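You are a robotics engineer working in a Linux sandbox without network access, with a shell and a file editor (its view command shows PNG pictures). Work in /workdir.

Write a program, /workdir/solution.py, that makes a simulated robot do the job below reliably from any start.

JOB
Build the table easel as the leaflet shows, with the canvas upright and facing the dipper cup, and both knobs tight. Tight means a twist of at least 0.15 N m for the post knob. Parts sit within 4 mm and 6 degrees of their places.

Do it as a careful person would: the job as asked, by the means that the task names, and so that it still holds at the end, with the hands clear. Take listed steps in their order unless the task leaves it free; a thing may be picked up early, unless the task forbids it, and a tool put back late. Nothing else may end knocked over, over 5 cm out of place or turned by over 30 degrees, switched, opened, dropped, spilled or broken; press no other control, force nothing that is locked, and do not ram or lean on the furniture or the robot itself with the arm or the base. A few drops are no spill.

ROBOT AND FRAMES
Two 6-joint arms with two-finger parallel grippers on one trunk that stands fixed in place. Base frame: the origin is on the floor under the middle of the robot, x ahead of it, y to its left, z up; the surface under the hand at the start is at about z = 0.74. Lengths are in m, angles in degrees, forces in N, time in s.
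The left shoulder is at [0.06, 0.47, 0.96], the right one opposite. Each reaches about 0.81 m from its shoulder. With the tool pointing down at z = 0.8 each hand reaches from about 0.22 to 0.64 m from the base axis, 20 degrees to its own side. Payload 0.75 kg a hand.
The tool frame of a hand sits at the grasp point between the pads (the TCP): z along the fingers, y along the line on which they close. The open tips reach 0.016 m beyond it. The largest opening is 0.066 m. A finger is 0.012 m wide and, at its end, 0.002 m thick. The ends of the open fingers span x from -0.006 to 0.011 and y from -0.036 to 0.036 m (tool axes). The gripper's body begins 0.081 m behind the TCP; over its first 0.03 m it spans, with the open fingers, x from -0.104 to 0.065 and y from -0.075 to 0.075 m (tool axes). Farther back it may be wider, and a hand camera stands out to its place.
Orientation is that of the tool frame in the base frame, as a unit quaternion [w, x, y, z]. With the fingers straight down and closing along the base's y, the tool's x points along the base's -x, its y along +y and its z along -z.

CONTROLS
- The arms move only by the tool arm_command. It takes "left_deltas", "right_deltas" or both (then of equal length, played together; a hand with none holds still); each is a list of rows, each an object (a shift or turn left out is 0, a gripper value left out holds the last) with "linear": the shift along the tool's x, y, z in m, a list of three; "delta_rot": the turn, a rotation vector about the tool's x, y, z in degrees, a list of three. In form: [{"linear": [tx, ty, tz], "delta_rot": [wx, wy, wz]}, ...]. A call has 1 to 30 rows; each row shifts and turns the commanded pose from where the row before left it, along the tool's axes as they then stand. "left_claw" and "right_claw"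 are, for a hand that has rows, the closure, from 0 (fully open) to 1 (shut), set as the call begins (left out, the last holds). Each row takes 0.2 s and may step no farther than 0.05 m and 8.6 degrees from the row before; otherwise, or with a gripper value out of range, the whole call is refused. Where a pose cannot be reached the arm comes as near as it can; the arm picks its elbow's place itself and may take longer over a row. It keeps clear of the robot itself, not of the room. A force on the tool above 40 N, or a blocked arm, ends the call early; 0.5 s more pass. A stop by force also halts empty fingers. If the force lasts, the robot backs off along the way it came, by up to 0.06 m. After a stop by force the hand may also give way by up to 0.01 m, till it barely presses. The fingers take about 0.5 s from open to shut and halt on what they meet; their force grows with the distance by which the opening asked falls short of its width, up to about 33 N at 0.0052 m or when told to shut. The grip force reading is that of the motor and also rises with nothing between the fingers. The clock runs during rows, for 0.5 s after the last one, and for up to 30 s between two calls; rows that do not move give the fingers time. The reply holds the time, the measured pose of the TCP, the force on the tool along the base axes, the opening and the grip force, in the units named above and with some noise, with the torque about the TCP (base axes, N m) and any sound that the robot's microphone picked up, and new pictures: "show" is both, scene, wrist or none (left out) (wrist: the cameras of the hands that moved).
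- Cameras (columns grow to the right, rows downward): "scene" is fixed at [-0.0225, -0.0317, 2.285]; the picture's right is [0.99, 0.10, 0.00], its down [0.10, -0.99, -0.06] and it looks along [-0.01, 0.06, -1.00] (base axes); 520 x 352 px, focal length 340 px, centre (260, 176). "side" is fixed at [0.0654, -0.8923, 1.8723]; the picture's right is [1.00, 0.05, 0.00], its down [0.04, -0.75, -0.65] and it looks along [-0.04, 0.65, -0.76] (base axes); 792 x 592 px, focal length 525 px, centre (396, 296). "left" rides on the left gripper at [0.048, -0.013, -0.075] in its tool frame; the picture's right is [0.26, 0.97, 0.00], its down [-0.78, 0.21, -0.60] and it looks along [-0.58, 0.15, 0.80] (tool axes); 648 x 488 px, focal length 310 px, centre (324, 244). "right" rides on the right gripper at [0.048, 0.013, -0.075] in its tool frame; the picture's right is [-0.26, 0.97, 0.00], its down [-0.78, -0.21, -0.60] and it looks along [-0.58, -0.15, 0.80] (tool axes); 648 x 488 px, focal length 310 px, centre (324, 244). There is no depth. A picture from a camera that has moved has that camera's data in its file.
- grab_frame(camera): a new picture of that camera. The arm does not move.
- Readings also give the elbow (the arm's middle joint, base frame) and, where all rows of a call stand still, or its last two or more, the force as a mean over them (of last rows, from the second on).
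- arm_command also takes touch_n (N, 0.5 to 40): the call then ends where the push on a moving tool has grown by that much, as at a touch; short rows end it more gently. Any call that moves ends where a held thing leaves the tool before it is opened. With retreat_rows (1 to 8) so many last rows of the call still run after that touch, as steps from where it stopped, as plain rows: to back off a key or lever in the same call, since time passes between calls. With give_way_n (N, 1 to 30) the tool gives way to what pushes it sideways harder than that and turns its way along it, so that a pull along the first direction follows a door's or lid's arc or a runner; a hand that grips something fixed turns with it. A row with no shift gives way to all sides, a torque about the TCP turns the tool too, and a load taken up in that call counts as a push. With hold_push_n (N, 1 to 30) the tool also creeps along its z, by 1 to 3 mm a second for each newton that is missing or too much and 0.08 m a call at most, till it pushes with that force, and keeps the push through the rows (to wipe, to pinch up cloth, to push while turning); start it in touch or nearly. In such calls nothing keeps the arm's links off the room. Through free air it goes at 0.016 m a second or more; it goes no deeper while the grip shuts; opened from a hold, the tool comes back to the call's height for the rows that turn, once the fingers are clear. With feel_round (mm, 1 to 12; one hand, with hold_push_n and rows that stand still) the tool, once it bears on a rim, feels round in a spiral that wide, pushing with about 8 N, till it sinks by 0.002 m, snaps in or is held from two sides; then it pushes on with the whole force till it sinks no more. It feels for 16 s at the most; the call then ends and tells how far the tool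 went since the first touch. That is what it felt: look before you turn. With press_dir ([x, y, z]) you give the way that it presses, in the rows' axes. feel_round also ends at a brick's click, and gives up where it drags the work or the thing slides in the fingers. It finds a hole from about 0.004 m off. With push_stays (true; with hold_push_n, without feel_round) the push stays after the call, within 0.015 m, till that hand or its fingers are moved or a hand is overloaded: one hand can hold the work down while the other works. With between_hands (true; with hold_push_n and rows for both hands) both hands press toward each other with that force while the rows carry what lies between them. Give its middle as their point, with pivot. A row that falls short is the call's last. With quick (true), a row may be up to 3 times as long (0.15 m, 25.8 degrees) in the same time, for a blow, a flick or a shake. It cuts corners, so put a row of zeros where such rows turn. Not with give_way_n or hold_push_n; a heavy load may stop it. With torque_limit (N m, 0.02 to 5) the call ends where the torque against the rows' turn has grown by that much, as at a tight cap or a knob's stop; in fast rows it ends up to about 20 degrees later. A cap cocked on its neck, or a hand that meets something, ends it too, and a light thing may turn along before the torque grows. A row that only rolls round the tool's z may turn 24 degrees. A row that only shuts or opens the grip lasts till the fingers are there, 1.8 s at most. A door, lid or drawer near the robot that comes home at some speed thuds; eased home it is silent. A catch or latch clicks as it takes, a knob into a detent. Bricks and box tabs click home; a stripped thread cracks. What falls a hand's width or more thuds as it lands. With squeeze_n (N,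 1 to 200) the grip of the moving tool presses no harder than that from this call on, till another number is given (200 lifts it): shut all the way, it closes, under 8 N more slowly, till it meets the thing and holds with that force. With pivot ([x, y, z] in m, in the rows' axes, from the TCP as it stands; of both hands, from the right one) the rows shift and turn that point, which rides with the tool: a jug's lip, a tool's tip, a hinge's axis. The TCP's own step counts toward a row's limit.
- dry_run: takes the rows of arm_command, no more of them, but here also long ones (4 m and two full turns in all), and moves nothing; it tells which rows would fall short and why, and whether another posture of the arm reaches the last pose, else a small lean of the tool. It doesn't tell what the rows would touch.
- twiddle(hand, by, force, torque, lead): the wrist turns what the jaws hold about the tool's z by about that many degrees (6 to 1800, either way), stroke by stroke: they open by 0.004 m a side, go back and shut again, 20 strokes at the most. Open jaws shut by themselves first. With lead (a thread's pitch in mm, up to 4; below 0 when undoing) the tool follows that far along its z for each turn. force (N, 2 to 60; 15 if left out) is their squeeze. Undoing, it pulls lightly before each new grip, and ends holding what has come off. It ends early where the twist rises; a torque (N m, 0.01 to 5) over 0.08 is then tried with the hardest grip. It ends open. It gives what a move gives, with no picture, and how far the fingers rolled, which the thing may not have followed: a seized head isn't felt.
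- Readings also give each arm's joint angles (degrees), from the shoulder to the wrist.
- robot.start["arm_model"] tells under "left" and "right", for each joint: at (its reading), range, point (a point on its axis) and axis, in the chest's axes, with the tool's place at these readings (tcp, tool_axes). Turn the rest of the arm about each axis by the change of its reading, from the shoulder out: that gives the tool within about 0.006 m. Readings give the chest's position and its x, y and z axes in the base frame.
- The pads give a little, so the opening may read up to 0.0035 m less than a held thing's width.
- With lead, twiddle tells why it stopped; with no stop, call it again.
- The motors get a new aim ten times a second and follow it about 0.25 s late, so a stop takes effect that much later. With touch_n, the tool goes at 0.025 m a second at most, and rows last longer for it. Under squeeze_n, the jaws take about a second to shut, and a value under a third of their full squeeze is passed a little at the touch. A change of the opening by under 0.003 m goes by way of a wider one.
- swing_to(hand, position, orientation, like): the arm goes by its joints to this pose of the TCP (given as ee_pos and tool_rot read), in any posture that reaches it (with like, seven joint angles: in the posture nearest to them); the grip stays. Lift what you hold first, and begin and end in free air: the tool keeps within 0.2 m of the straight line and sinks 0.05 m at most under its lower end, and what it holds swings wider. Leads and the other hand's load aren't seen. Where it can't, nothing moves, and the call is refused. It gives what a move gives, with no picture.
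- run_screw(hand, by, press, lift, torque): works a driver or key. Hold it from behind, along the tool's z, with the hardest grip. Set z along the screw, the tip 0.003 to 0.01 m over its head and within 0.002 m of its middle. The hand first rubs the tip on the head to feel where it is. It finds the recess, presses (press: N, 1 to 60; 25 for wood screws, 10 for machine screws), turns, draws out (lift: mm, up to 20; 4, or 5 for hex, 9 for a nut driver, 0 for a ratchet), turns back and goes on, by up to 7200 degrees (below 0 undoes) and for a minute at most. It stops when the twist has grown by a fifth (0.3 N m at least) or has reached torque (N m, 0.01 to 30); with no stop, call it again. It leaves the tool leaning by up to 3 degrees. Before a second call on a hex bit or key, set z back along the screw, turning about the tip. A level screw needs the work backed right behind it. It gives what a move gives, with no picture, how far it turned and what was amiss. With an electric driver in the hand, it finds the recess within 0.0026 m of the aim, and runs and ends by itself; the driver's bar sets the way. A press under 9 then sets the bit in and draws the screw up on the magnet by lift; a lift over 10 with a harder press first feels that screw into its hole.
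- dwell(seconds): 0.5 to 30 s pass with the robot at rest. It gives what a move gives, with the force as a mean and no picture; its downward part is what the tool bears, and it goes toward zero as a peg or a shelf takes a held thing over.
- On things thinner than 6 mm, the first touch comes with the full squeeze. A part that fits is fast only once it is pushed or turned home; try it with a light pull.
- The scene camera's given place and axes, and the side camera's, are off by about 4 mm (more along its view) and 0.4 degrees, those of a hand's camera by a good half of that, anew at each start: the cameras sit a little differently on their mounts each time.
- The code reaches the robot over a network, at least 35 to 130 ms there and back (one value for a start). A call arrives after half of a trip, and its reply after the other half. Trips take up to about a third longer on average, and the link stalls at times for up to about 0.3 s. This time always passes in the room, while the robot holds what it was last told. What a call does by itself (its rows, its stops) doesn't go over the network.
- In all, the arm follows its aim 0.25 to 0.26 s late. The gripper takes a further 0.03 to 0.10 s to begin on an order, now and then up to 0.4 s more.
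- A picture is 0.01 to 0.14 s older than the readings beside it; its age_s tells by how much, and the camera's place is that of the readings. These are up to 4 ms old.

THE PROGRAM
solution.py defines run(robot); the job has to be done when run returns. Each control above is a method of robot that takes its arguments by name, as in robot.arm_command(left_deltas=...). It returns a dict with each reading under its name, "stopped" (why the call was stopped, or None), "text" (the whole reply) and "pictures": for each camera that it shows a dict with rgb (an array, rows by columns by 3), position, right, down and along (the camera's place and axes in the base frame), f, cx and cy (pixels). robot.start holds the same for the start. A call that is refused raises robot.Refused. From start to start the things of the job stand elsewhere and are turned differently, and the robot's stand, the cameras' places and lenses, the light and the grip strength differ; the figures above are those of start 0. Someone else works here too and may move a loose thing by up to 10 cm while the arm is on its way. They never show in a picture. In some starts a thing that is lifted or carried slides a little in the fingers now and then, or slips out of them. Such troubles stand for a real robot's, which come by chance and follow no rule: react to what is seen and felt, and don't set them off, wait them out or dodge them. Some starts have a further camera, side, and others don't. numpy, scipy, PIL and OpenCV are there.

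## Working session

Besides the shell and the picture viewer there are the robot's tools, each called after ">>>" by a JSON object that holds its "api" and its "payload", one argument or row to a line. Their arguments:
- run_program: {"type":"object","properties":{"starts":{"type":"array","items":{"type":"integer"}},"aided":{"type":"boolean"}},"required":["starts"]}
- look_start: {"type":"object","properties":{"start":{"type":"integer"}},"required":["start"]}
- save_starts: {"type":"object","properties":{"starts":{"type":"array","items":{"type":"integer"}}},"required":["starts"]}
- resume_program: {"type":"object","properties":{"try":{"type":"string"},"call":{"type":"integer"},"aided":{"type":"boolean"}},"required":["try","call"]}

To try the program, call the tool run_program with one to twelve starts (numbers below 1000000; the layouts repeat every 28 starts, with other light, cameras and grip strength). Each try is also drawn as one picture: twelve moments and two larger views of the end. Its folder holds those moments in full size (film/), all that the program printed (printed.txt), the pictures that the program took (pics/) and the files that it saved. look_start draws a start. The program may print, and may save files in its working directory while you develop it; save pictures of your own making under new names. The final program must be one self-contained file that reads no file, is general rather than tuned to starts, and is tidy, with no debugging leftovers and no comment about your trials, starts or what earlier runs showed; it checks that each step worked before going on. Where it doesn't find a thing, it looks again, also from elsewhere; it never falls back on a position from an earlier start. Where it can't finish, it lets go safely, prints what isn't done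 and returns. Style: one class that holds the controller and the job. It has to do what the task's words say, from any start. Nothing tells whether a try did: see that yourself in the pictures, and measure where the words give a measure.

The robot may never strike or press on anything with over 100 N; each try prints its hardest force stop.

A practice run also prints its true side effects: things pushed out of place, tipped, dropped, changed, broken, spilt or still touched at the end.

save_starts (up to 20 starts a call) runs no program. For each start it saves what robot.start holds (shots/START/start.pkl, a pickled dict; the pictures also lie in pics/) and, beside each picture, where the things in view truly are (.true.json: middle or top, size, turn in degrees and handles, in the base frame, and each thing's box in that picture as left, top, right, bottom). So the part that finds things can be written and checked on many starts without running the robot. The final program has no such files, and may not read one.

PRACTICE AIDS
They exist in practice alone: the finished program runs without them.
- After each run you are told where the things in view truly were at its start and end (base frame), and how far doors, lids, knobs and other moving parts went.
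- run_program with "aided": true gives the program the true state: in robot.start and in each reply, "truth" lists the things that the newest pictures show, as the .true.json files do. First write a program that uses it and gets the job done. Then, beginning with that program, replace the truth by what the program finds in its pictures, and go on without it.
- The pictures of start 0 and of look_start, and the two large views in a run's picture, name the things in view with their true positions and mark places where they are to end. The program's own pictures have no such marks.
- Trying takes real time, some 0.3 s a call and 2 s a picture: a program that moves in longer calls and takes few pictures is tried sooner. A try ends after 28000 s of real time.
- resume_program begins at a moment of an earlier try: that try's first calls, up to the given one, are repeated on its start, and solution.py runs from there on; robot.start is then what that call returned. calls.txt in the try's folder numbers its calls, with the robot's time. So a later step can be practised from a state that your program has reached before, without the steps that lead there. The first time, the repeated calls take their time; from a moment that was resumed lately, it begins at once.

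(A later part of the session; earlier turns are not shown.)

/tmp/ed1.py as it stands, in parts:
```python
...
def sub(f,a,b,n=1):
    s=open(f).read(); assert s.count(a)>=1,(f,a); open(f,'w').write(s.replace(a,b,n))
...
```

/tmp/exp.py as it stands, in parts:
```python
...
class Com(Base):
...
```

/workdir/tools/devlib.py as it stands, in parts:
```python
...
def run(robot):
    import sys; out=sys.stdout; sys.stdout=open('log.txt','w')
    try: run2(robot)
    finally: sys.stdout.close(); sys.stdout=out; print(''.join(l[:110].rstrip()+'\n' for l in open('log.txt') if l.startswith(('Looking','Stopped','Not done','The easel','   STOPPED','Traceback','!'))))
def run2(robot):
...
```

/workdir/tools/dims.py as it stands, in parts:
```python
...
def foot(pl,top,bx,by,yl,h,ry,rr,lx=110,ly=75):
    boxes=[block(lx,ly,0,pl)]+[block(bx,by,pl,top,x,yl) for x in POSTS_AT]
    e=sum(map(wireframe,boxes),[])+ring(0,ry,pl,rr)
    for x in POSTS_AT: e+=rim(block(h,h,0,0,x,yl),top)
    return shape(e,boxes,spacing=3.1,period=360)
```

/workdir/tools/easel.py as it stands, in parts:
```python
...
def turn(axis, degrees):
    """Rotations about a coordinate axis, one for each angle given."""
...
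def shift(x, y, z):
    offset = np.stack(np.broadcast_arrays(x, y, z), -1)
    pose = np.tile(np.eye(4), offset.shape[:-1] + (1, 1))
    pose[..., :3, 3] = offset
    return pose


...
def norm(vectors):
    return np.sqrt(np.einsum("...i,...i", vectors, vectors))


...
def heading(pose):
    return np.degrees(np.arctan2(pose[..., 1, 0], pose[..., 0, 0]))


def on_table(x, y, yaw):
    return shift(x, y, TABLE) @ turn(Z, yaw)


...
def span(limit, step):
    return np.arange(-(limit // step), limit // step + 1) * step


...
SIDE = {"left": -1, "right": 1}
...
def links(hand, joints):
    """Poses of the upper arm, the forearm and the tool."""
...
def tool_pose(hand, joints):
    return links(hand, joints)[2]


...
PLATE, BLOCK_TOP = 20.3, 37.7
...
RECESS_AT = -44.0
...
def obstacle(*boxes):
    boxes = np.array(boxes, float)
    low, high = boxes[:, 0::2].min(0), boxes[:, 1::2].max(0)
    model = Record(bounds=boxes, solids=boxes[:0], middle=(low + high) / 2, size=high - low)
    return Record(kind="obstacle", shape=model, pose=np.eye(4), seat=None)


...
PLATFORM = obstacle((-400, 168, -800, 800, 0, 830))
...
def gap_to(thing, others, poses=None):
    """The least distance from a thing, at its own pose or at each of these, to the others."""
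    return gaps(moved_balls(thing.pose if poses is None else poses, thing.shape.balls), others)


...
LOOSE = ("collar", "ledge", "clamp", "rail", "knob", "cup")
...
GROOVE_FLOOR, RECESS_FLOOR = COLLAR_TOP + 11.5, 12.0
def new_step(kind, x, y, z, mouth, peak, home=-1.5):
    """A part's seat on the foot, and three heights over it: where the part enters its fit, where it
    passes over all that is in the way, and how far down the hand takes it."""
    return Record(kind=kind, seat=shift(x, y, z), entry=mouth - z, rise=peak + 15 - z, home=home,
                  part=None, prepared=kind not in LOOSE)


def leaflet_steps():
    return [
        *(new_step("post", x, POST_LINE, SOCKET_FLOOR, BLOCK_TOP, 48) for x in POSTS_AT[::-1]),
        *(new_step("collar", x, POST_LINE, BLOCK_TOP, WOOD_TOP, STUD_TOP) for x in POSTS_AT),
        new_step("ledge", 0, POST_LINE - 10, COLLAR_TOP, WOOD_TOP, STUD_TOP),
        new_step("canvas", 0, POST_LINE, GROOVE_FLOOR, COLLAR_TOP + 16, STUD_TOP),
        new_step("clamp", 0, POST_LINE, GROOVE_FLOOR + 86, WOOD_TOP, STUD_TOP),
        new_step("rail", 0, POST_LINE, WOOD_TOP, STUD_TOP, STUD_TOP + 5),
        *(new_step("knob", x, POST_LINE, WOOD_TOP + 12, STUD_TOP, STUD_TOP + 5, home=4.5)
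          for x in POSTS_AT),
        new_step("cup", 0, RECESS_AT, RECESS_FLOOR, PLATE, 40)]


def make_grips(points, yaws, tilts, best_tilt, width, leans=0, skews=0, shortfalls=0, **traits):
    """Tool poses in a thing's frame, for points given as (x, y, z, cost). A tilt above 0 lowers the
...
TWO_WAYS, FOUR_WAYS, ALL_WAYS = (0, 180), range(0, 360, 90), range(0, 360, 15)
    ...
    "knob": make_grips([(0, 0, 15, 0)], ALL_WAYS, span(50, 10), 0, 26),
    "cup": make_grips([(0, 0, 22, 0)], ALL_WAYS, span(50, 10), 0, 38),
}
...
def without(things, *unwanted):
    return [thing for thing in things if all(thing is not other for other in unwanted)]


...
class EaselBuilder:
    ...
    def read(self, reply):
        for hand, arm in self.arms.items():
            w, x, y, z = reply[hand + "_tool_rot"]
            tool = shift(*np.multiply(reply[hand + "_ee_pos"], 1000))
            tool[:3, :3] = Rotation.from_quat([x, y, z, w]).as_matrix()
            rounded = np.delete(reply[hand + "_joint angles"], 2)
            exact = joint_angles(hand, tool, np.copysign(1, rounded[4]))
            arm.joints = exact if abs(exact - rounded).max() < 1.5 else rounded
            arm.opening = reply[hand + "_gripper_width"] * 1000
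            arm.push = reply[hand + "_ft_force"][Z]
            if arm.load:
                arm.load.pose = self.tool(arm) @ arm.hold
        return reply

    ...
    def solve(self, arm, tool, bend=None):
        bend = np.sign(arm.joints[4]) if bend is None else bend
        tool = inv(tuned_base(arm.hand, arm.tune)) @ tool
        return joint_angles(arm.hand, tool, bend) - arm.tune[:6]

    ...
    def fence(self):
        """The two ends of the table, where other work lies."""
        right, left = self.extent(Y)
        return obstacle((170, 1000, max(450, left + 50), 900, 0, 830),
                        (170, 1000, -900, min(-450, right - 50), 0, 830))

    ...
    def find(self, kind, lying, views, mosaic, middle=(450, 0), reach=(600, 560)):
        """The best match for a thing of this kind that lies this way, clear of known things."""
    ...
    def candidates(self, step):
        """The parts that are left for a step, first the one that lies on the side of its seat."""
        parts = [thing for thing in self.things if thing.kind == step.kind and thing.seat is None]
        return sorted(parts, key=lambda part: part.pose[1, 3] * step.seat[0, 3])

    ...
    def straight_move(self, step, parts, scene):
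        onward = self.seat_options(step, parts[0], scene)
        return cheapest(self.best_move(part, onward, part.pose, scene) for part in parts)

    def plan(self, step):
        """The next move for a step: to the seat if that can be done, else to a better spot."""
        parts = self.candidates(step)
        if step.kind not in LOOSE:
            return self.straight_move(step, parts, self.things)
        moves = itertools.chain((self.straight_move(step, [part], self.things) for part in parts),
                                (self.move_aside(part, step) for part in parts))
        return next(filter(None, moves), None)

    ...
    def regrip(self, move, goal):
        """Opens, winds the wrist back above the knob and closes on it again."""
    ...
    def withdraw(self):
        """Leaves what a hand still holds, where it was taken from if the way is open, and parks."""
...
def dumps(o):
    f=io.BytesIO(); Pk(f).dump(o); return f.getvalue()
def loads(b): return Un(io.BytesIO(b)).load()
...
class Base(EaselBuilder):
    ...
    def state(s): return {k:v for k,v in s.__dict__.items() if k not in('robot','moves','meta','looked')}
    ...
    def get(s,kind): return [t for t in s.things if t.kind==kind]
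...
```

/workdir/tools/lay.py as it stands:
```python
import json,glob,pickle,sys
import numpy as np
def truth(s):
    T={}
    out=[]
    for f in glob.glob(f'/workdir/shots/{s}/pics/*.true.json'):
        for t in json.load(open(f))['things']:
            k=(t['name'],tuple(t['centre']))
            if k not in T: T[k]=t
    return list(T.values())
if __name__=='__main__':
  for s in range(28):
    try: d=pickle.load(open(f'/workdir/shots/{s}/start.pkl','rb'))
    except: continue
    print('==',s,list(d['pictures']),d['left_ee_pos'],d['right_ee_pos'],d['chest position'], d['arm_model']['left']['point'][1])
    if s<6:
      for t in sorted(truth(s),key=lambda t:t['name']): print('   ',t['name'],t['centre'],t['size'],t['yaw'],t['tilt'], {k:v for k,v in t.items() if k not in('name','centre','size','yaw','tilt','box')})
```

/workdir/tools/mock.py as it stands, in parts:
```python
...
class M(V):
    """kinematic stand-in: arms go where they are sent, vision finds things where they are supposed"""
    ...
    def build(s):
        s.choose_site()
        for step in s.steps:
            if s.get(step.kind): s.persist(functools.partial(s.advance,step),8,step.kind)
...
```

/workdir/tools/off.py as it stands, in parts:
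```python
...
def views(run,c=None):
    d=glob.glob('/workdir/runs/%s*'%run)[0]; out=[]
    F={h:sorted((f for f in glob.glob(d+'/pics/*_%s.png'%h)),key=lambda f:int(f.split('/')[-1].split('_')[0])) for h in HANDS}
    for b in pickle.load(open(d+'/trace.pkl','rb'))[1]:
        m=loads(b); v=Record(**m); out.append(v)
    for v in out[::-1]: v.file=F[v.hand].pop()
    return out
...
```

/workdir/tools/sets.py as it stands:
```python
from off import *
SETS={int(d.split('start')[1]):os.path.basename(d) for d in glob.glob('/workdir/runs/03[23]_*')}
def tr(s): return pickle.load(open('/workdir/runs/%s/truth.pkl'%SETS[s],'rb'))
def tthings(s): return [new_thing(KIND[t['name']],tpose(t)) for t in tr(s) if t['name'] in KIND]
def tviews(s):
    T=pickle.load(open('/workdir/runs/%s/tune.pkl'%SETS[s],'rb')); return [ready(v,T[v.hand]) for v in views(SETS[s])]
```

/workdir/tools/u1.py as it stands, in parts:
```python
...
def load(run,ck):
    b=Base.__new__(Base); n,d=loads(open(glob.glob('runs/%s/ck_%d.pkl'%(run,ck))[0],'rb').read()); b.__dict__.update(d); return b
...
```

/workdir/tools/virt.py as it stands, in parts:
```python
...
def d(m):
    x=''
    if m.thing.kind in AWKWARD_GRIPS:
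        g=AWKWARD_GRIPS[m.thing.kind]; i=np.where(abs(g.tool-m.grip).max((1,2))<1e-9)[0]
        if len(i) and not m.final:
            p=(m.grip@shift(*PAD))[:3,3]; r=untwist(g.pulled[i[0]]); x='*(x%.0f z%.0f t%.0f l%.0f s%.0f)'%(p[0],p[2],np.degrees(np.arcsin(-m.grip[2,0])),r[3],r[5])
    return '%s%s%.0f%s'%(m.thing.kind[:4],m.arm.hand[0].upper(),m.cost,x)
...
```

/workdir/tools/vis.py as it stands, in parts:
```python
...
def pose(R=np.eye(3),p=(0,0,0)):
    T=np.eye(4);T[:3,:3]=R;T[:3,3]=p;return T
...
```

```bash
cd /workdir && cat > /tmp/e5.py <<'EOF'
exec(open('/tmp/ed1.py').read())
f='src/e_control.py'
sub(f,'''new_step("cup", 0, RECESS_AT, RECESS_FLOOR, PLATE, 40)]''','''new_step("cup", 0, RECESS_AT, RECESS_FLOOR, PLATE, 40, home=1.5)]''')
sub(f,'''"cup": make_grips([(0, 0, 22, 0)], ALL_WAYS, span(50, 10), 0, 38),''','''"cup": make_grips([(0, 0, 22, 0)], ALL_WAYS, span(50, 10), 30, 38),''')
f='src/f_plan.py'
sub(f,'''    def plan(self, step):
        """The next move for a step: to the seat if that can be done, else to a better spot."""
        parts = self.candidates(step)
        if step.kind not in LOOSE:
            return self.straight_move(step, parts, self.things)
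''','''    def plan_in_one_go(self, step, parts):
        """The move for a part that cannot be set down on the way. If the arm would have to stretch
        too far, it comes in lower, between the posts."""
        for limit in itertools.count(35, 15):
            move = self.straight_move(step, parts, self.things)
            if (move and move.cost < limit) or step.rise < step.entry + 60:
                return move
            step.rise -= 15

    def plan(self, step):
        """The next move for a step: to the seat if that can be done, else to a better spot."""
        parts = self.candidates(step)
        if step.kind not in LOOSE:
            return self.plan_in_one_go(step, parts)
''')
EOF
python3 /tmp/e5.py; ./mk.py; cat > /tmp/u5.py <<'EOF'
from easel import *
from u1 import load
b=load('041_start174',480)
step=[s for s in b.steps if s.kind=='canvas'][0]
b.site=on_table(*b.foot.pose[:2,3],heading(b.foot.pose))
m=b.plan(step); print(step.rise,m.cost,m.arm.hand,np.degrees(np.arcsin(-m.grip[2,0])),b.solve(m.arm,shift(0,0,step.rise)@m.goal@m.grip,m.bend),b.solve(m.arm,m.thing.pose@m.grip,m.bend))
EOF
./py /tmp/u5.py; cat vm; cat tools/mock.py
```

```text
144.8 47.754290648312626 right -10.000000000000007 [ 51.71  43.05  27.33   6.49 102.09 144.22] [ 9.86 59.51 37.62  9.49 87.78 63.68]
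#!/bin/bash
export OMP_NUM_THREADS=1 OPENBLAS_NUM_THREADS=1
echo "$@" | tr ' ' '\n' | timeout 560 xargs -P2 -n1 /workdir/py /workdir/tools/mock.py 2>&1 | sort -n
from virt import *
import virt
class Rob:
    class Refused(Exception): pass
    n=0; t=0; seen={}; truth=None
    def dwell(s,seconds): s.n+=1; return s.c.reply()
class M(V):
    """kinematic stand-in: arms go where they are sent, vision finds things where they are supposed"""
    def __init__(s,k):
        V.__init__(s,k); s.robot=Rob(); s.robot.c=s; s.sightings=[1]; s.site=None; s.k=k; s.spun=0; s.notes=[]; s.low=99
        for a in s.arms.values(): a.aim=a.target=a.joints; a.way=np.zeros(6); a.shut=False; a.push=0
    def reply(s,arm=None):
        s.robot.n+=1
        for a in s.arms.values():
            if a.load: a.load.pose=s.tool(a)@a.hold
        r={'stopped':None}
        for h,a in s.arms.items(): r[h+'_wrist_torque']=-s.tool(a)[:3,2]*(.04+max(0,s.spun-2160)*.007)
        return r
    def steer(s,arm,aims,**o):
        t=tool_pose(arm.hand,np.vstack([arm.aim,aims])); st=untwist(inv(t[:-1])@t[1:])
        roll=norm(st[:,:5])<1e-3
        if not (norm(st[:,:3]).max()<50 and (norm(st[:,3:])<np.where(roll,24,8.6)).all()): s.notes.append('ROW %s'%st[norm(st[:,3:]).argmax()].round(1))
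        if slack(aims).min()<-.5: s.notes.append('LIMIT %s'%aims[slack(aims).argmin()].round(0))
        if arm.shut and not arm.load: s.spun+=SIDE[arm.hand]*(arm.target-arm.joints)[5]
        arm.aim=aims[-1]; arm.joints=arm.target; s.robot.t+=.2*len(aims)+1.5; return s.reply()
    def swing_leg(s,arm,joints):
        arm.way=np.tanh((joints-arm.joints)/.3); arm.aim=joints-lag(arm.hand,joints,arm.way); arm.joints=arm.target=joints; s.robot.t+=2.2; s.reply(); return True
    def set_jaws(s,arm,opening):
        EaselBuilder.set_jaws(s,arm,opening); arm.opening=opening or arm.move.width-1
    def way_is_free(s,arm,stops,margins,cruising):
        r=EaselBuilder.way_is_free(s,arm,stops,margins,cruising); s.tries=getattr(s,'tries',0)+1
        if r:
            s.cr=getattr(s,'cr',[])+[(cruising,s.tries)]; s.tries=0
            if cruising<30: s.notes.append('cruise %.0f %s %s'%(cruising,margins.round(0),arm.load and arm.load.kind))
        return r
    def look(s,*arms): s.robot.t+=1; s.robot.n+=1; return [None]*len(arms)
    def locate(s,t,v): pass
    def seek(s,t):
        s.notes.append('seek'); s.park(); t.pose=shift(20,0,0)@t.pose@turn(Z,-22*np.sign(t.pose[0,0]*t.pose[1,0]))
    def see_load(s,arm,v): pass
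    def learn_from_easel(s,v): s.spun=0
    def fit_easel(s,v,*o):
        s.set_easel(s.foot.pose)
        for p in s.mounted(): p.support=1
        return True
    def post_watchers(s,*a):
        w=EaselBuilder.post_watchers(s,*a)
        if len(w)<2: s.notes.append('alone:'+a[1].kind)
        return w
    def build(s):
        s.choose_site()
        for step in s.steps:
            if s.get(step.kind): s.persist(functools.partial(s.advance,step),8,step.kind)
def mock(k):
    t=time.time(); c=M(k)
    try: c.build(); c.withdraw(); r='ok'
    except Exception as e: r='FAIL %r %s %s'%(e,[s.kind for s in c.steps if not s.part][:1],[f.name for f in traceback.extract_tb(e.__traceback__)][2:])
    print(k,r,c.robot.n,'calls %.0f s'%c.robot.t,' '.join(dict.fromkeys(c.notes)),'routes %d tries %d'%(len(c.cr),sum(b for a,b in c.cr)),'cpu %.0f'%(time.time()-t),flush=True); return c
if __name__=='__main__':
    for k in map(int,sys.argv[1:]): mock(k)
```

```bash
cd /workdir && for d in runs/04[01]_start*; do grep -A12 "is not where it was" $d/log.txt | grep -E "Looking|  at |find|truth" | head -4 | cut -c1-150 | sed "s/^/${d:5} /"; done | grep -v truth; cat tools/virt.py
```

```text
040_start142 Looking again: the ledge is not where it was.
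040_start142 [315 588s]   at [384. 401. 742.]
040_start142 [326 601s] find ledge [332. 373. 741.] 47 m 0.69 s 0.92/610 err 6/0 
040_start142 [326 601s] find ledge [331. 361. 761.] -133 m 0.44 s 0.80/91 err 23/180 roll 90 pitch 0
040_start145 Looking again: the rail is not where it was.
040_start145 [461 866s]   at [ 349. -326.  740.]
040_start145 [472 879s] find rail [ 337. -389.  740.] 89 m 0.62 s 0.91/295 err 3/0 
040_start145 [472 879s] find rail [ 350. -394.  744.] 89 m 0.03 s 0.22/200 err 13/0 roll 90 pitch 0
040_start146 Looking again: the collar is not where it was.
040_start146 [97 181s]   at [645. -26. 740.]
040_start146 [111 197s] find collar [651.  57. 739.] -2 m 0.69 s 0.94/329 err 4/1 
040_start147 Looking again: the ledge is not where it was.
040_start147 [399 702s]   at [474. -23. 740.]
040_start147 [412 716s] find ledge [546. -67. 740.] 89 m 0.71 s 0.93/699 err 1/0 
040_start147 [412 716s] find ledge [548. -95. 765.] 89 m 0.08 s 0.36/624 err 35/1 roll 90 pitch 1
041_start163 Looking again: the foot is not where it was.
041_start163 [203 354s]   at [351.   2. 740.]
041_start163 [215 368s] find foot [357.  57. 740.] -88 m 0.71 s 0.95/436 err 7/0 
041_start171 Looking again: the ledge is not where it was.
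041_start171 [403 730s]   at [383. 310. 742.]
041_start171 [415 744s] find ledge [444. 318. 741.] 61 m 0.69 s 0.90/667 err 4/0 
041_start171 [415 744s] find ledge [460. 317. 764.] 61 m 0.18 s 0.52/174 err 30/0 roll 90 pitch 2
041_start174 Looking again: the collar is not where it was.
041_start174 [108 200s]   at [646. -27. 740.]
041_start174 [122 217s] find collar [604. -83. 740.] 22 m 0.58 s 0.88/237 err 3/0 
from sets import *
from lay import truth
class V(Base):
    def __init__(s,k):
        s.arms={h:Record(hand=h,tune=np.zeros(18),load=None,joints=PARKED,opening=66,bias=0) for h in HANDS}; s.steps=leaflet_steps(); s.random=np.random.default_rng(0)
        T=tthings(k) if k in SETS else [new_thing(KIND[t['name']],tpose(t)) for t in truth(k) if t['name'] in KIND]
        s.things=T; g=s.get
        if not g('holder'): a,b=g('post'); P=a.pose.copy(); P[:3,3]=(a.pose[:3,3]+b.pose[:3,3])/2-(0,0,6); T.append(new_thing('holder',P))
        if not g('rest'): T.append(new_thing('rest',g('canvas')[0].pose@shift(0,0,-6)))
        s.foot=g('foot')[0]
        s.front=262 if k in (3,6,8,9,16,20,22,25,26) else {4:176,10:180,11:174,13:178,18:174,19:180}.get(k,min(212,s.extent(X)[0]-10)); s.table_ends=s.fence(); T.append(s.table_ends)
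def d(m):
    x=''
    if m.thing.kind in AWKWARD_GRIPS:
        g=AWKWARD_GRIPS[m.thing.kind]; i=np.where(abs(g.tool-m.grip).max((1,2))<1e-9)[0]
        if len(i) and not m.final:
            p=(m.grip@shift(*PAD))[:3,3]; r=untwist(g.pulled[i[0]]); x='*(x%.0f z%.0f t%.0f l%.0f s%.0f)'%(p[0],p[2],np.degrees(np.arcsin(-m.grip[2,0])),r[3],r[5])
    return '%s%s%.0f%s'%(m.thing.kind[:4],m.arm.hand[0].upper(),m.cost,x)
def sim(k):
    c=V(k); o=[]; t0=time.time()
    try:
        c.choose_site(); o.append('site %.0f %.0f %.0f'%(*c.site[:2,3],heading(c.site)))
        for rnd in range(4):
            path,_=c.foot_path(c.site)
            if rnd and not c.swept(path,c.loose_parts()): break
            for st in c.steps:
                if st.kind in LOOSE and c.candidates(st):
                    m=c.plan_clearing(st,path)
                    if m: o.append('clr:'+d(m)); m.thing.pose=m.goal
        else: o.append('FAIL clear')
        for _ in range(5):
            path,_=c.foot_path(c.site); m=c.plan_drag(path); o.append('drag%s%d/%.0f'%(m.arm.hand[0].upper(),len(m.path),m.cost+5*len(m.path)+30*(len(m.path)==25))); c.foot.pose=m.path[-1]
            if len(m.path)==len(path): break
        for st in c.steps:
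            if not [t for t in c.get(st.kind) if t.seat is None]: o.append('(none)'); continue
            for _ in range(4):
                m=c.plan(st)
                if not m: o.append('FAIL '+st.kind); return
                o.append(('' if m.final else 'rel:')+d(m)); m.thing.pose=m.goal
                if m.final: st.part=m.thing; m.thing.seat=inv(c.site)@m.goal; break
            else: o.append('FAIL loop'); return
    except Exception as e: o.append('FAIL %r'%e); traceback.print_exc()
    finally: print(k,' '.join(o),'%.0fs'%(time.time()-t0),flush=True)
    return c
if __name__=='__main__':
    for k in map(int,sys.argv[1:]): sim(k)
```

```bash
cd /workdir && cat runs/03[4-8]_start*/printed.txt runs/04[01]_start*/printed.txt 2>/dev/null | grep -h "Looking again" | sort | uniq -c | sort -rn; grep -l "Looking again: the \(post\|canvas\|foot\)" runs/0[34]*/printed.txt; ./lg 041 163 150 260 | cut -c1-150 | grep -v settled
```

```text
      8 Looking again: the post is not where it was.
      4 Looking again: the ledge is not where it was.
      4 Looking again: the collar is not where it was.
      4 Looking again: the clamp slipped out of the fingers.
      2 Looking again: the rail slipped out of the fingers.
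      2 Looking again: the rail is not where it was.
      2 Looking again: the ledge slipped out of the fingers.
      2 Looking again: the knob is not where it was.
      2 Looking again: the cup is not where it was.
      2 Looking again: the clamp is not where it was.
      1 Looking again: the foot is not where it was.
      1 Looking again: the cup is not on its seat.
      1 Looking again: the canvas is not where it was.
runs/037_start28/printed.txt
runs/040_start146/printed.txt
runs/041_start163/printed.txt
[154 260s]   locate rail [ 2.4 -1.   0.1  0. ] sup 0.96/45 err 12/1
[154 260s] CK prepare cpu 89
[154 260s] take knob right cost 52 tilt 30 [ 415. -110.  740.] [250. 150.]
[158 276s]   locate knob [ 2.1 -1.1 -0.4 -2.9] sup 0.70/59 err 8/2
[164 289s]   grip 24.2 21.3 [ 0.3  1.2  0.4  0.1 -0.1  0.2]
[177 307s]   locate knob [ 1.9  0.5 -0.1  2.7] sup 0.63/59 err 6/1
[177 307s] CK prepare cpu 100
[177 307s] take foot left cost -147 tilt 0 [430.  87. 740.] final
[186 323s]   locate foot [-0.5 -1.1  0.1  0.1] sup 0.83/58 err 8/1
[191 334s]   grip 35.6 20.9 [-0.5  0.4 -0.6  0.2 -0.1  0.2]
[192 335s]   drag lag [ 6.6  8.  -0.3  0.3 -0.1  1.2] [6.0, -1.4, -4.0]
[193 337s]   drag lag [ 4.3  3.1 -0.2  0.3 -0.1  0.7] [4.4, -1.6, -3.1]
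[194 338s]   drag lag [ 5.9  3.8 -0.3  0.4 -0.   1.3] [3.5, -1.9, -4.1]
[195 340s]   drag lag [ 6.3  3.7 -0.   0.5  0.   1.4] [-3.2, 6.5, 1.0]
[196 341s]   drag lag [ 6.   3.  -0.1  0.4 -0.   1.9] [-1.5, 4.9, -0.3]
[200 347s]   locate foot [ 0.2  1.9 -0.3  0.2] sup 0.87/112 err 7/1
[200 347s] calib 17 med 1.0 max 2.1 [1.3 0.9]
[200 347s] CK prepare cpu 107
[200 347s] take foot left cost -147 tilt 0 [351.   2. 740.] final
[203 354s]   locate foot [ 0.  0.  0. -0.] sup 0.12/73 err 9/1
Looking again: the foot is not where it was.
[203 354s] CK seek foot cpu 111
[203 354s]   at [351.   2. 740.]
[215 368s] find foot [357.  57. 740.] -88 m 0.71 s 0.95/436 err 7/0 
    truth easel foot [0.362, 0.062, 0.759] -88.0 0 [0.74, 0.778] 
[215 368s] CK prepare cpu 117
[215 368s] take foot left cost -147 tilt 0 [357.  57. 740.] final
[218 380s]   locate foot [ 0.1 -1.   0.3 -0.1] sup 0.84/58 err 8/0
[223 390s]   grip 35.6 21.6 [-0.   0.7 -0.  -0.  -0.   0.1]
[224 392s]   drag lag [ 5.3  7.1  0.1  0.3 -0.   0.2] [-3.8, 7.6, 3.0]
[225 393s]   drag lag [7.3 6.5 0.  0.2 0.  0.6] [-3.1, 7.0, 2.2]
[226 395s]   drag lag [ 5.   5.5  0.3  0.1 -0.1  0.8] [-3.0, 6.1, -0.2]
[227 397s]   drag lag [ 6.3  5.5  0.1  0.2 -0.   0.5] [-2.8, 6.3, 0.4]
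[228 398s]   drag lag [6.6 5.6 0.2 0.2 0.  0.6] [-2.8, 6.0, 0.1]
[232 403s]   locate foot [ 1.1  1.1 -0.1 -0.3] sup 0.86/111 err 7/1
[232 403s] calib 18 med 1.0 max 2.1 [0.8 0.6]
[232 403s] CK prepare cpu 122
[232 403s] take post left cost 0 tilt 55 [421. 320. 747.] final
[235 410s]   locate post [-0.9  0.  -0.  -4.1] sup 0.76/44 err 7/6
[239 419s]   grip 13.0 20.7 [0.7 0.2 1.1 0.3 0.  0.1]
[251 435s]   foot 0.4 0.5 0.1 -0.1 0.1 0.1 | foot 0.83/94 post 0.79/34 
[251 435s]   foot 0.3 0.2 -0.3 -0.0 -0.0 -0.0 | foot 0.83/94 post 0.79/34 
[251 435s]   hold [ 0.7  0.9 -1.1  0.9  0.4  0.3] 2
[254 440s]   foot 0.7 -0.0 -0.1 0.0 0.1 0.1 | foot 0.83/97 post 0.85/35 
[254 440s]   foot 0.4 0.1 -0.3 0.0 -0.1 0.0 | foot 0.82/97 post 0.85/35 
[254 440s]   hold [ 1.4  0.3 -0.3  0.1 -0.7  0.1] 2
[259 454s]   h 21.9 [0.  0.1 0. ] [-1.1, 1.4, 2.2]
[260 455s]   foot -0.7 -0.5 0.6 0.0 -0.1 0.2 | foot 0.83/109 post 0.69/17 
[260 455s]   foot -0.1 -0.2 0.0 -0.0 -0.0 0.1 | foot 0.83/109 post 0.68/17 
[260 455s]   hold [-1.  -0.2 -0.  -0.1 -0.1 -0.1] 2
[260 455s]   h 20.9 [0.3 0.2 0. ] [-0.6, 2.1, 2.2]
```

```bash
cd /workdir && sed -i 's/for limit in itertools.count(35, 15):/for limit in itertools.count(35, 8):/' src/f_plan.py && ./mk.py && ./py /tmp/u5.py && cat > tools/mock2.py <<'EOF'
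from mock import *
class M2(M):
    """mock with a co-worker, slips and landing errors"""
    def __init__(s,k,seed):
        M.__init__(s,k); s.rng=np.random.default_rng(seed*100+k); s.random=np.random.default_rng(seed); s.takes=0; s.victims=set(s.rng.integers(0,18,2)); s.slip=s.rng.choice(['ledge','clamp','rail']); s.new=None
        for t in s.things:
            if t.kind in LOOSE: t.pose=shift(*s.rng.normal(0,3,2),0)@t.pose
    def elsewhere(s,t,lo,hi,yaw):
        for _ in range(200):
            a=s.rng.uniform(0,6.28); r=s.rng.uniform(lo,hi); P=on_table(t.pose[0,3]+r*np.cos(a),t.pose[1,3]+r*np.sin(a),heading(t.pose)+s.rng.uniform(-yaw,yaw))
            if gap_to(t,without(s.things,t,s.table_ends)+[PLATFORM,obstacle((-400,s.front,-900,900,0,830))],P)>12 and abs(P[1,3])<450: return P
    def reach(s,move):
        t=move.thing; s.takes+=1
        if s.takes in s.victims and t.kind in LOOSE+('foot',) and not any(a.load for a in s.arms.values()):
            s.new=s.elsewhere(t,55,100,20)
        M.reach(s,move)
    def locate(s,t,v):
        if s.new is not None: raise LookupError('moved',t)
    def lift(s,arm):
        M.lift(s,arm)
        if arm.load.kind==s.slip and s.rng.random()<.5:
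            s.slip=None; t=arm.load; s.new=s.elsewhere(t,0,25,15)
            if s.new is not None: arm.load=None; raise LookupError('slipped',t)
    def view_foot(s,arm):
        s.foot.pose=shift(*s.rng.normal(0,3,2),0)@s.foot.pose@turn(Z,s.rng.normal(0,1.2)); M.view_foot(s,arm)
    def seek(s,t):
        if s.new is None: return M.seek(s,t)
        s.withdraw(); t.pose=s.new; s.new=None; s.notes.append('%s>%s'%(t.kind,t.pose[:2,3].round(0)))
        s.things=without(s.things,s.table_ends); s.things.append(s.fence()); s.table_ends=s.things[-1]
def mock2(k,seed):
    t=time.time(); c=M2(k,seed); out=sys.stdout; sys.stdout=io.StringIO()
    try: c.build(); c.withdraw(); r='ok'
    except Exception as e:
        r='FAIL %r %s %s'%(e,[s.kind for s in c.steps if not s.part][:1],[f.name for f in traceback.extract_tb(e.__traceback__)][2:])
        open('/tmp/fail_%d_%d.pkl'%(k,seed),'wb').write(dumps((0,{a:b for a,b in c.state().items()})))
    sys.stdout=out
    print(k,seed,r,c.robot.n,' '.join(dict.fromkeys(c.notes)),'cpu %.0f'%(time.time()-t),flush=True); return c
if __name__=='__main__':
    for a in sys.argv[1:]: mock2(*map(int,a.split(':')))
EOF
cat > vm2 <<'EOF'
#!/bin/bash
# vm2 layout:seed ... ; mock with co-worker and slips
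export OMP_NUM_THREADS=1 OPENBLAS_NUM_THREADS=1
echo "$@" | tr ' ' '\n' | xargs -P2 -n1 /workdir/py /workdir/tools/mock2.py 2>&1
EOF
chmod +x vm2
(./vm2 $(for k in $(seq 0 27); do echo $k:1; done) > /tmp/vm2_1.txt &) ; sleep 570; cat /tmp/vm2_1.txt
```

```text
129.8 37.18793559121537 right -10.000000000000007 [ 51.71  40.6   34.88   6.4   97.02 143.67] [ 9.86 59.51 37.62  9.49 87.78 63.68]
0 1 ok 697 rail>[ 329. -300.] cruise 20 [20. 10.] cup cpu 56
1 1 ok 710 cup>[318.  10.] knob>[612. 200.] cpu 57
2 1 ok 599 knob>[ 451. -113.] collar>[371. 151.] clamp>[ 455. -317.] cpu 51
3 1 ok 693 foot>[489.  45.] cruise 12 [20. 10.] cup cpu 56
4 1 ok 658 cruise 12 [13. 19.] None clamp>[ 277. -220.] knob>[349. 248.] cpu 54
5 1 ok 643  cpu 58
6 1 ok 695 collar>[ 424. -168.] knob>[ 440. -390.] cruise 12 [20. 10.] cup cpu 67
7 1 ok 710 rail>[323. -59.] ledge>[526. -82.] cpu 62
9 1 ok 701 collar>[382. 319.] cruise 20 [20. 10.] cup cpu 50
8 1 ok 694 knob>[340. 202.] cpu 69
10 1 ok 708 collar>[ 542. -114.] clamp>[ 415. -203.] rail>[ 295. -435.] cpu 42
11 1 ok 739 ledge>[245. 261.] rail>[ 217. -281.] cpu 84
12 1 ok 745 ledge>[250. 327.] ledge>[245. 414.] seek rail>[ 232. -239.] cpu 68
14 1 ok 647 knob>[565.  95.] rail>[466. 152.] rail>[464. 154.] cpu 35
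13 1 ok 678 ledge>[245. 344.] knob>[ 263. -205.] cpu 56
15 1 ok 646 cruise 20 [12. 14.] None cruise 20 [13. 20.] None clamp>[ 258. -249.] cpu 49
16 1 ok 708 knob>[ 324. -108.] knob>[370. -77.] cpu 49
17 1 ok 721 collar>[290.  90.] ledge>[252. 283.] cpu 63
18 1 ok 656 cup>[473.  84.] cpu 58
```

```bash
cd /workdir && for d in runs/041_start*; do echo -n "${d:5}: "; awk '/\] take /{k=$4} /RUB/{printf "%s:RUB%s ",k,$NF} /LOWER.*False/{printf "%s:LOWERFALSE ",k} /NOFOOT/{printf "%s:NOFOOT ",k} /REFUSED/{printf "%s:REF ",k} /STOPPED/{printf "%s:STOP ",k} /  hold.* 1$/{printf "%s:alone ",k}' $d/log.txt; echo; done; for d in runs/041_start*; do echo -n "${d:5}: "; awk '/\] take knob/{printf "| "} /wind/{printf "%s/%s ",$4,$5}' $d/log.txt; echo; done | cut -c1-230; cat > /tmp/u6.py <<'EOF'
from easel import *
import glob,sys
for d in sorted(glob.glob('runs/%s_start*'%sys.argv[1])):
    moves,meta,log=pickle.load(open(d+'/trace.pkl','rb'))
    L={n:(k,r) for n,name,k,r in log}; out=[]
    for n,kind,hand,q0,a0,aims,q1,ld in moves:
        if n in L:
            f=norm(np.array(L[n][1][hand+'_ft_force']))
            if f>17: out.append('%d%s:%s:%.0f'%(n,kind[1],ld or '-',f))
    snd=[(n,r['text'][r['text'].find('sound'):][:50]) for n,name,k,r in log if 'sound' in r.get('text','')]
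    print(d[5:],' '.join(out),snd[:4])
EOF
./py /tmp/u6.py 041 | cut -c1-260
```

```text
041_start163: post:RUB2.5 collar:REF canvas:RUB2.5 canvas:RUB5 canvas:LOWERFALSE 
041_start164: post:RUB2.5 
041_start165: post:RUB2.5 
041_start166: post:RUB2.5 canvas:RUB2.5 rail:LOWERFALSE 
041_start167: canvas:RUB2.5 cup:RUB2.5 cup:RUB5 
041_start168: post:RUB2.5 ledge:STOP canvas:RUB2.5 
041_start169: post:RUB2.5 
041_start170: 
041_start171: 
041_start172: post:RUB2.5 
041_start173: post:RUB2.5 collar:RUB2.5 rail:LOWERFALSE knob:LOWERFALSE 
041_start174: post:RUB2.5 post:REF post:RUB2.5 
041_start163: | | 300/0.00 300/0.00 300/0.00 300/0.00 300/0.00 300/0.00 298/0.09 111/0.25 | 300/0.00 300/0.00 300/0.00 300/0.00 300/0.00 300/0.00 302/0.08 89/0.24 
041_start164: | | | 300/0.00 300/0.00 300/0.00 300/0.00 300/0.00 300/0.00 306/0.05 89/0.23 | 300/0.00 300/0.00 300/0.00 300/0.00 300/0.00 300/0.00 306/0.05 86/0.24 
041_start165: | | 300/0.00 300/0.00 300/0.00 300/0.00 300/0.00 300/0.00 301/0.07 96/0.24 | 300/0.00 300/0.00 300/0.00 300/0.00 300/0.00 300/0.00 301/0.07 115/0.26 
041_start166: | | | | 300/0.00 300/0.00 300/0.00 300/0.00 300/0.00 300/0.00 303/0.06 85/0.24 | 300/0.00 300/0.00 300/0.00 300/0.00 300/0.00 300/0.00 299/0.08 105/0.26 
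041_start167: | | 300/0.00 300/0.00 300/0.00 300/0.00 300/0.00 300/0.00 303/0.06 96/0.26 | 300/0.00 300/0.00 300/0.00 300/0.00 300/0.00 300/0.00 303/0.06 100/0.26 
041_start168: | | 300/0.00 300/0.00 300/0.00 300/0.00 300/0.00 300/0.00 303/0.07 85/0.23 | 300/0.00 300/0.00 300/0.00 300/0.00 300/0.00 300/0.00 300/0.10 99/0.24 
041_start169: | | 300/0.00 300/0.00 300/0.00 300/0.00 300/0.00 300/0.00 297/0.10 102/0.25 | 300/0.00 300/0.00 300/0.00 300/0.00 300/0.00 300/0.00 304/0.07 86/0.24 
041_start170: | | | 300/0.00 300/0.00 300/0.00 300/0.00 300/0.00 300/0.00 301/0.07 96/0.24 | 300/0.00 300/0.00 300/0.00 300/0.00 300/0.00 300/0.00 299/0.10 90/0.26 
041_start171: | | 300/0.00 300/0.00 300/0.00 300/0.00 300/0.00 300/0.00 303/0.07 97/0.25 | | 300/0.00 300/0.00 300/0.00 300/0.00 300/0.00 300/0.00 304/0.06 108/0.25 
041_start172: | | 300/0.00 300/0.00 300/0.00 300/0.00 300/0.00 300/0.00 303/0.07 95/0.26 | 300/0.00 300/0.00 300/0.00 300/0.00 300/0.00 300/0.00 300/0.08 96/0.25 
041_start173: | | 300/0.00 300/0.00 300/0.00 300/0.00 300/0.00 300/0.00 295/0.09 103/0.23 | 300/0.00 300/0.00 300/0.00 300/0.00 300/0.00 300/0.00 306/0.05 85/0.25 
041_start174: | 
041_start163  []
041_start164  []
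041_start165  []
041_start166  []
041_start167 765t:cup:18 []
041_start168  []
041_start169  []
041_start170  []
041_start171  []
041_start172  []
041_start173  []
041_start174  []
```

```bash
cd /workdir && cat > /tmp/u7.py <<'EOF'
from easel import *
import glob,sys
def axes_of(hand,joints):
    upper, fore, tool = links(hand, joints)
    shoulder, elbow, wrist = upper[:3, 3], fore[:3, 3], tool[:3, 3] - 200 * tool[:3, 2]
    roll = SIDE[hand] * np.array([fore[:3, 0], tool[:3, 2]])
    pitch = (fore @ turn(X, SIDE[hand] * joints[3]))[:3, 1]
    axes = np.array([(0, 0, SIDE[hand]), upper[:3, 1], upper[:3, 1], roll[0], pitch, roll[1]])
    pivots = np.array([shoulder, shoulder, elbow, wrist, wrist, wrist])
    weights = ((2, 7.8, 0.3 * shoulder + 0.7 * elbow), (3, 7.4, 0.45 * elbow + 0.55 * wrist),(6, 6.4, wrist + tool[:3, :3] @ (-12, 0, 75)))
    load = np.zeros(6)
    for bearers, newtons, centre in weights:
        load[:bearers] += (np.cross(centre - pivots, (0, 0, -newtons / 1000)) * axes).sum(1)[:bearers]
    return axes,pivots,tool[:3,3],load
rows=[]
for d in sorted(glob.glob('runs/04[01]_start*')):
    moves,meta,log=pickle.load(open(d+'/trace.pkl','rb'))
    L={n:r for n,name,k,r in log}
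    for n,kind,hand,q0,a0,aims,q1,ld in moves:
        if kind=='swing' and n in L and not ld and norm(q1-q0)>1:
            ax,pv,p,load=axes_of(hand,q1); F=np.array(L[n][hand+'_ft_force']); T=np.array(L[n][hand+'_wrist_torque'])
            r=((T+np.cross((p-pv)/1000,F))*ax).sum(1)
            rows.append(np.r_[r,q1-q0,load,aims[-1]-q1,int(d[-3:])])
R=np.array(rows); print(R.shape)
for j in range(6):
    r,dq,load,e=R[:,j],R[:,6+j],R[:,12+j],R[:,18+j]; m=abs(dq)>5; s=np.sign(dq)
    A=np.c_[np.ones(len(r)),load,-s,-s*abs(load)][m]; c=np.linalg.lstsq(A,r[m],rcond=None)[0]
    k=np.polyfit(e[m],r[m],1)
    print('q%d'%(j+1),'const %.3f load %.3f | friction %.3f + %.3f*|load|'%tuple(c),'res %.3f'%np.std(A@c-r[m]),'|load| range %.2f..%.2f'%tuple(np.percentile(abs(load[m]),[5,95])),'Nm/deg %.3f'%k[0])
d='runs/041_start172'; moves,meta,log=pickle.load(open(d+'/trace.pkl','rb'))
m=loads(meta[-1]); print([t for mm in meta[-4:] for t in loads(mm)['truth'] if 'knob' in t['name']][:1])
EOF
./py /tmp/u7.py; cat /tmp/vm2_1.txt | tail -9
```

```text
(5631, 25)
q1 const 0.010 load 0.000 | friction 0.024 + 0.000*|load| res 0.369 |load| range 0.00..0.00 Nm/deg -0.171
q2 const -0.155 load 0.072 | friction 0.127 + 0.009*|load| res 0.511 |load| range 1.15..7.71 Nm/deg -0.249
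q3 const 0.154 load -0.013 | friction 0.257 + 0.300*|load| res 0.489 |load| range 2.26..3.42 Nm/deg -2.149
q4 const -0.005 load 0.153 | friction 0.037 + 0.013*|load| res 0.164 |load| range 0.00..0.37 Nm/deg -0.107
q5 const 0.041 load -0.378 | friction 0.122 + 0.663*|load| res 0.810 |load| range 0.02..0.30 Nm/deg -0.510
q6 const 0.001 load 0.017 | friction 0.001 + 0.113*|load| res 0.028 |load| range 0.00..0.05 Nm/deg -0.005
[{'name': 'post knob', 'centre': [0.368, -0.078, 0.956], 'size': [0.026, 0.026, 0.016], 'yaw': -26.0, 'tilt': 0, 'foot_top_z': [0.948, 0.964]}]
12 1 ok 745 ledge>[250. 327.] ledge>[245. 414.] seek rail>[ 232. -239.] cpu 68
14 1 ok 647 knob>[565.  95.] rail>[466. 152.] rail>[464. 154.] cpu 35
13 1 ok 678 ledge>[245. 344.] knob>[ 263. -205.] cpu 56
15 1 ok 646 cruise 20 [12. 14.] None cruise 20 [13. 20.] None clamp>[ 258. -249.] cpu 49
16 1 ok 708 knob>[ 324. -108.] knob>[370. -77.] cpu 49
17 1 ok 721 collar>[290.  90.] ledge>[252. 283.] cpu 63
18 1 ok 656 cup>[473.  84.] cpu 58
20 1 ok 686 cup>[397. -33.] ledge>[440. 363.] clamp>[325. 433.] cruise 12 [20. 10.] cup cpu 57
19 1 ok 741 clamp>[ 378. -175.] cup>[236.  -2.] cpu 78
```

```bash
cd /workdir && cat > /tmp/u8.py <<'EOF'
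from easel import *
import glob,sys
fine=[]
for d in sorted(glob.glob('runs/041_start*')):
    moves,meta,log=pickle.load(open(d+'/trace.pkl','rb'))
    L={n:r for n,name,k,r in log}; free=[]; held=[]; seq=[]
    for n,kind,hand,q0,a0,aims,q1,ld in moves:
        dq=aims[-1]-a0
        if kind=='steer' and abs(dq[:5]).max()<1e-6 and abs(dq[5])>1:
            z=tool_pose(hand,q1)[:3,2]; t=-z@L[n][hand+'_wrist_torque']; e=SIDE[hand]*(aims[-1]-q1)[5]; w=L[n][hand+'_gripper_width']
            if abs(dq[5])>100: (free if w>.035 else held).append((t,e))
            else:
                ts=[t]; k=n+1
                while k in L and log[k-1][1]=='dwell': ts.append(-z@L[k][hand+'_wrist_torque']); k+=1
                seq.append((SIDE[hand]*q1[5],np.mean(ts),e,L[n][hand+'_grasp_force']))
    if free:
        print(d[5:],'free t %.3f e %.2f'%tuple(np.mean(free,0)),'| running t %.3f e %.2f'%tuple(np.mean(held,0)),'| last',' '.join('%.0f:%.2f:%.2f'%s[:3] for s in seq[-6:]),'grip %.0f'%seq[-1][3])
        fine+=seq
F=np.array(fine); print(np.polyfit(F[:,2],F[:,1],1))
EOF
./py /tmp/u8.py
```

```text
041_start163 free t 0.010 e -0.40 | running t 0.026 e 0.43 | last -102:0.09:0.69 -88:0.10:0.82 -75:0.18:1.38 -72:0.18:1.93 -66:0.21:1.91 -63:0.25:2.11 grip 21
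041_start164 free t -0.003 e -0.40 | running t 0.033 e 0.36 | last -115:0.05:0.43 -97:0.08:0.73 -81:0.14:1.06 -73:0.18:1.51 -68:0.22:1.57 -66:0.24:1.78 grip 32
041_start165 free t 0.008 e -0.42 | running t 0.026 e 0.43 | last -79:0.08:0.56 -66:0.16:1.33 -59:0.22:1.41 -57:0.17:1.49 -49:0.11:1.03 -38:0.27:2.36 grip 31
041_start166 free t 0.007 e -0.43 | running t 0.031 e 0.44 | last -78:0.08:1.04 -62:0.16:1.68 -55:0.21:2.08 -52:0.24:1.88 -49:0.22:2.18 -46:0.27:2.41 grip 25
041_start167 free t 0.004 e -0.42 | running t 0.025 e 0.29 | last -96:0.06:0.36 -79:0.09:0.55 -67:0.16:1.02 -59:0.23:1.79 -56:0.21:1.78 -52:0.28:2.13 grip 33
041_start168 free t 0.007 e -0.40 | running t 0.023 e 0.41 | last -97:0.06:0.40 -79:0.10:1.01 -67:0.17:1.30 -61:0.18:1.56 -56:0.22:1.87 -53:0.24:1.78 grip 34
041_start169 free t -0.002 e -0.33 | running t 0.023 e 0.44 | last -115:0.05:0.99 -97:0.10:1.37 -84:0.12:1.66 -74:0.17:1.85 -69:0.23:2.17 -66:0.24:2.37 grip 34
041_start170 free t 0.006 e -0.41 | running t 0.023 e 0.41 | last -100:0.03:0.74 -82:0.10:1.15 -71:0.20:1.72 -68:0.20:1.78 -65:0.22:2.08 -62:0.25:2.04 grip 33
041_start171 free t -0.003 e -0.44 | running t 0.037 e 0.49 | last -80:0.12:1.20 -69:0.18:1.48 -64:0.19:1.85 -59:0.17:1.59 -53:0.14:1.42 -44:0.26:2.19 grip 30
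041_start172 free t 0.004 e -0.57 | running t 0.015 e 0.18 | last -84:0.10:1.53 -72:0.16:1.61 -65:0.19:1.84 -62:0.21:1.94 -59:0.19:2.24 -56:0.25:2.43 grip 30
041_start173 free t -0.003 e -0.45 | running t 0.036 e 0.40 | last -115:0.07:-0.02 -100:0.07:0.68 -84:0.11:0.98 -74:0.21:1.81 -71:0.22:1.57 -68:0.25:2.20 grip 33
[ 0.11 -0.  ]
```

```bash
cd /workdir && cat > exp/knobtest.py <<'EOF'
class Dev(Com):
    def main(s): s.run()
    def yaw(s,arm):
        s.robot.grab_frame(camera=arm.hand); p=s.tool(arm)[:2,3]/1000
        K=[t for t in s.robot.truth or [] if t['name']=='post knob' and norm(np.array(t['centre'][:2])-p)<.03]
        return K and K[0]['yaw']
    def tighten(s,move,goal):
        Com.tighten(s,move,goal); arm=move.arm
        s.regrip(move,goal); y0=s.yaw(arm); q=arm.joints[5]
        r=s.roll(arm,14,pace=.5,torque_limit=.16)
        t=-s.tool(arm)[:3,2]@r[arm.hand+'_wrist_torque']; y1=s.yaw(arm)
        s.p('KNOBTEST stop',bool(r['stopped']),'rolled %.1f reading %.2f'%(abs(arm.joints[5]-q),t),'yaw',y0,y1,'grip',r[arm.hand+'_grasp_force'],str(r['stopped'])[:150])
EOF
sed -i "s/if l.startswith(('Looking'/if 'torque' not in l and 'twist' not in l and l.startswith(('Looking'/" tools/devlib.py; sleep 120; cat /tmp/vm2_1.txt | tail -7; pgrep -f mock2 | wc -l
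```

```text
18 1 ok 656 cup>[473.  84.] cpu 58
20 1 ok 686 cup>[397. -33.] ledge>[440. 363.] clamp>[325. 433.] cruise 12 [20. 10.] cup cpu 57
19 1 ok 741 clamp>[ 378. -175.] cup>[236.  -2.] cpu 78
22 1 ok 675 ledge>[400. 390.] rail>[ 398. -341.] rail>[ 354. -284.] cruise 20 [20. 10.] cup cpu 56
21 1 ok 651 clamp>[ 305. -244.] clamp>[ 257. -313.] cpu 73
23 1 ok 644 clamp>[346. 248.] clamp>[388. 176.] cpu 55
24 1 ok 761 clamp>[ 390. -349.] clamp>[ 400. -411.] rail>[ 277. -285.] cpu 79
3
```

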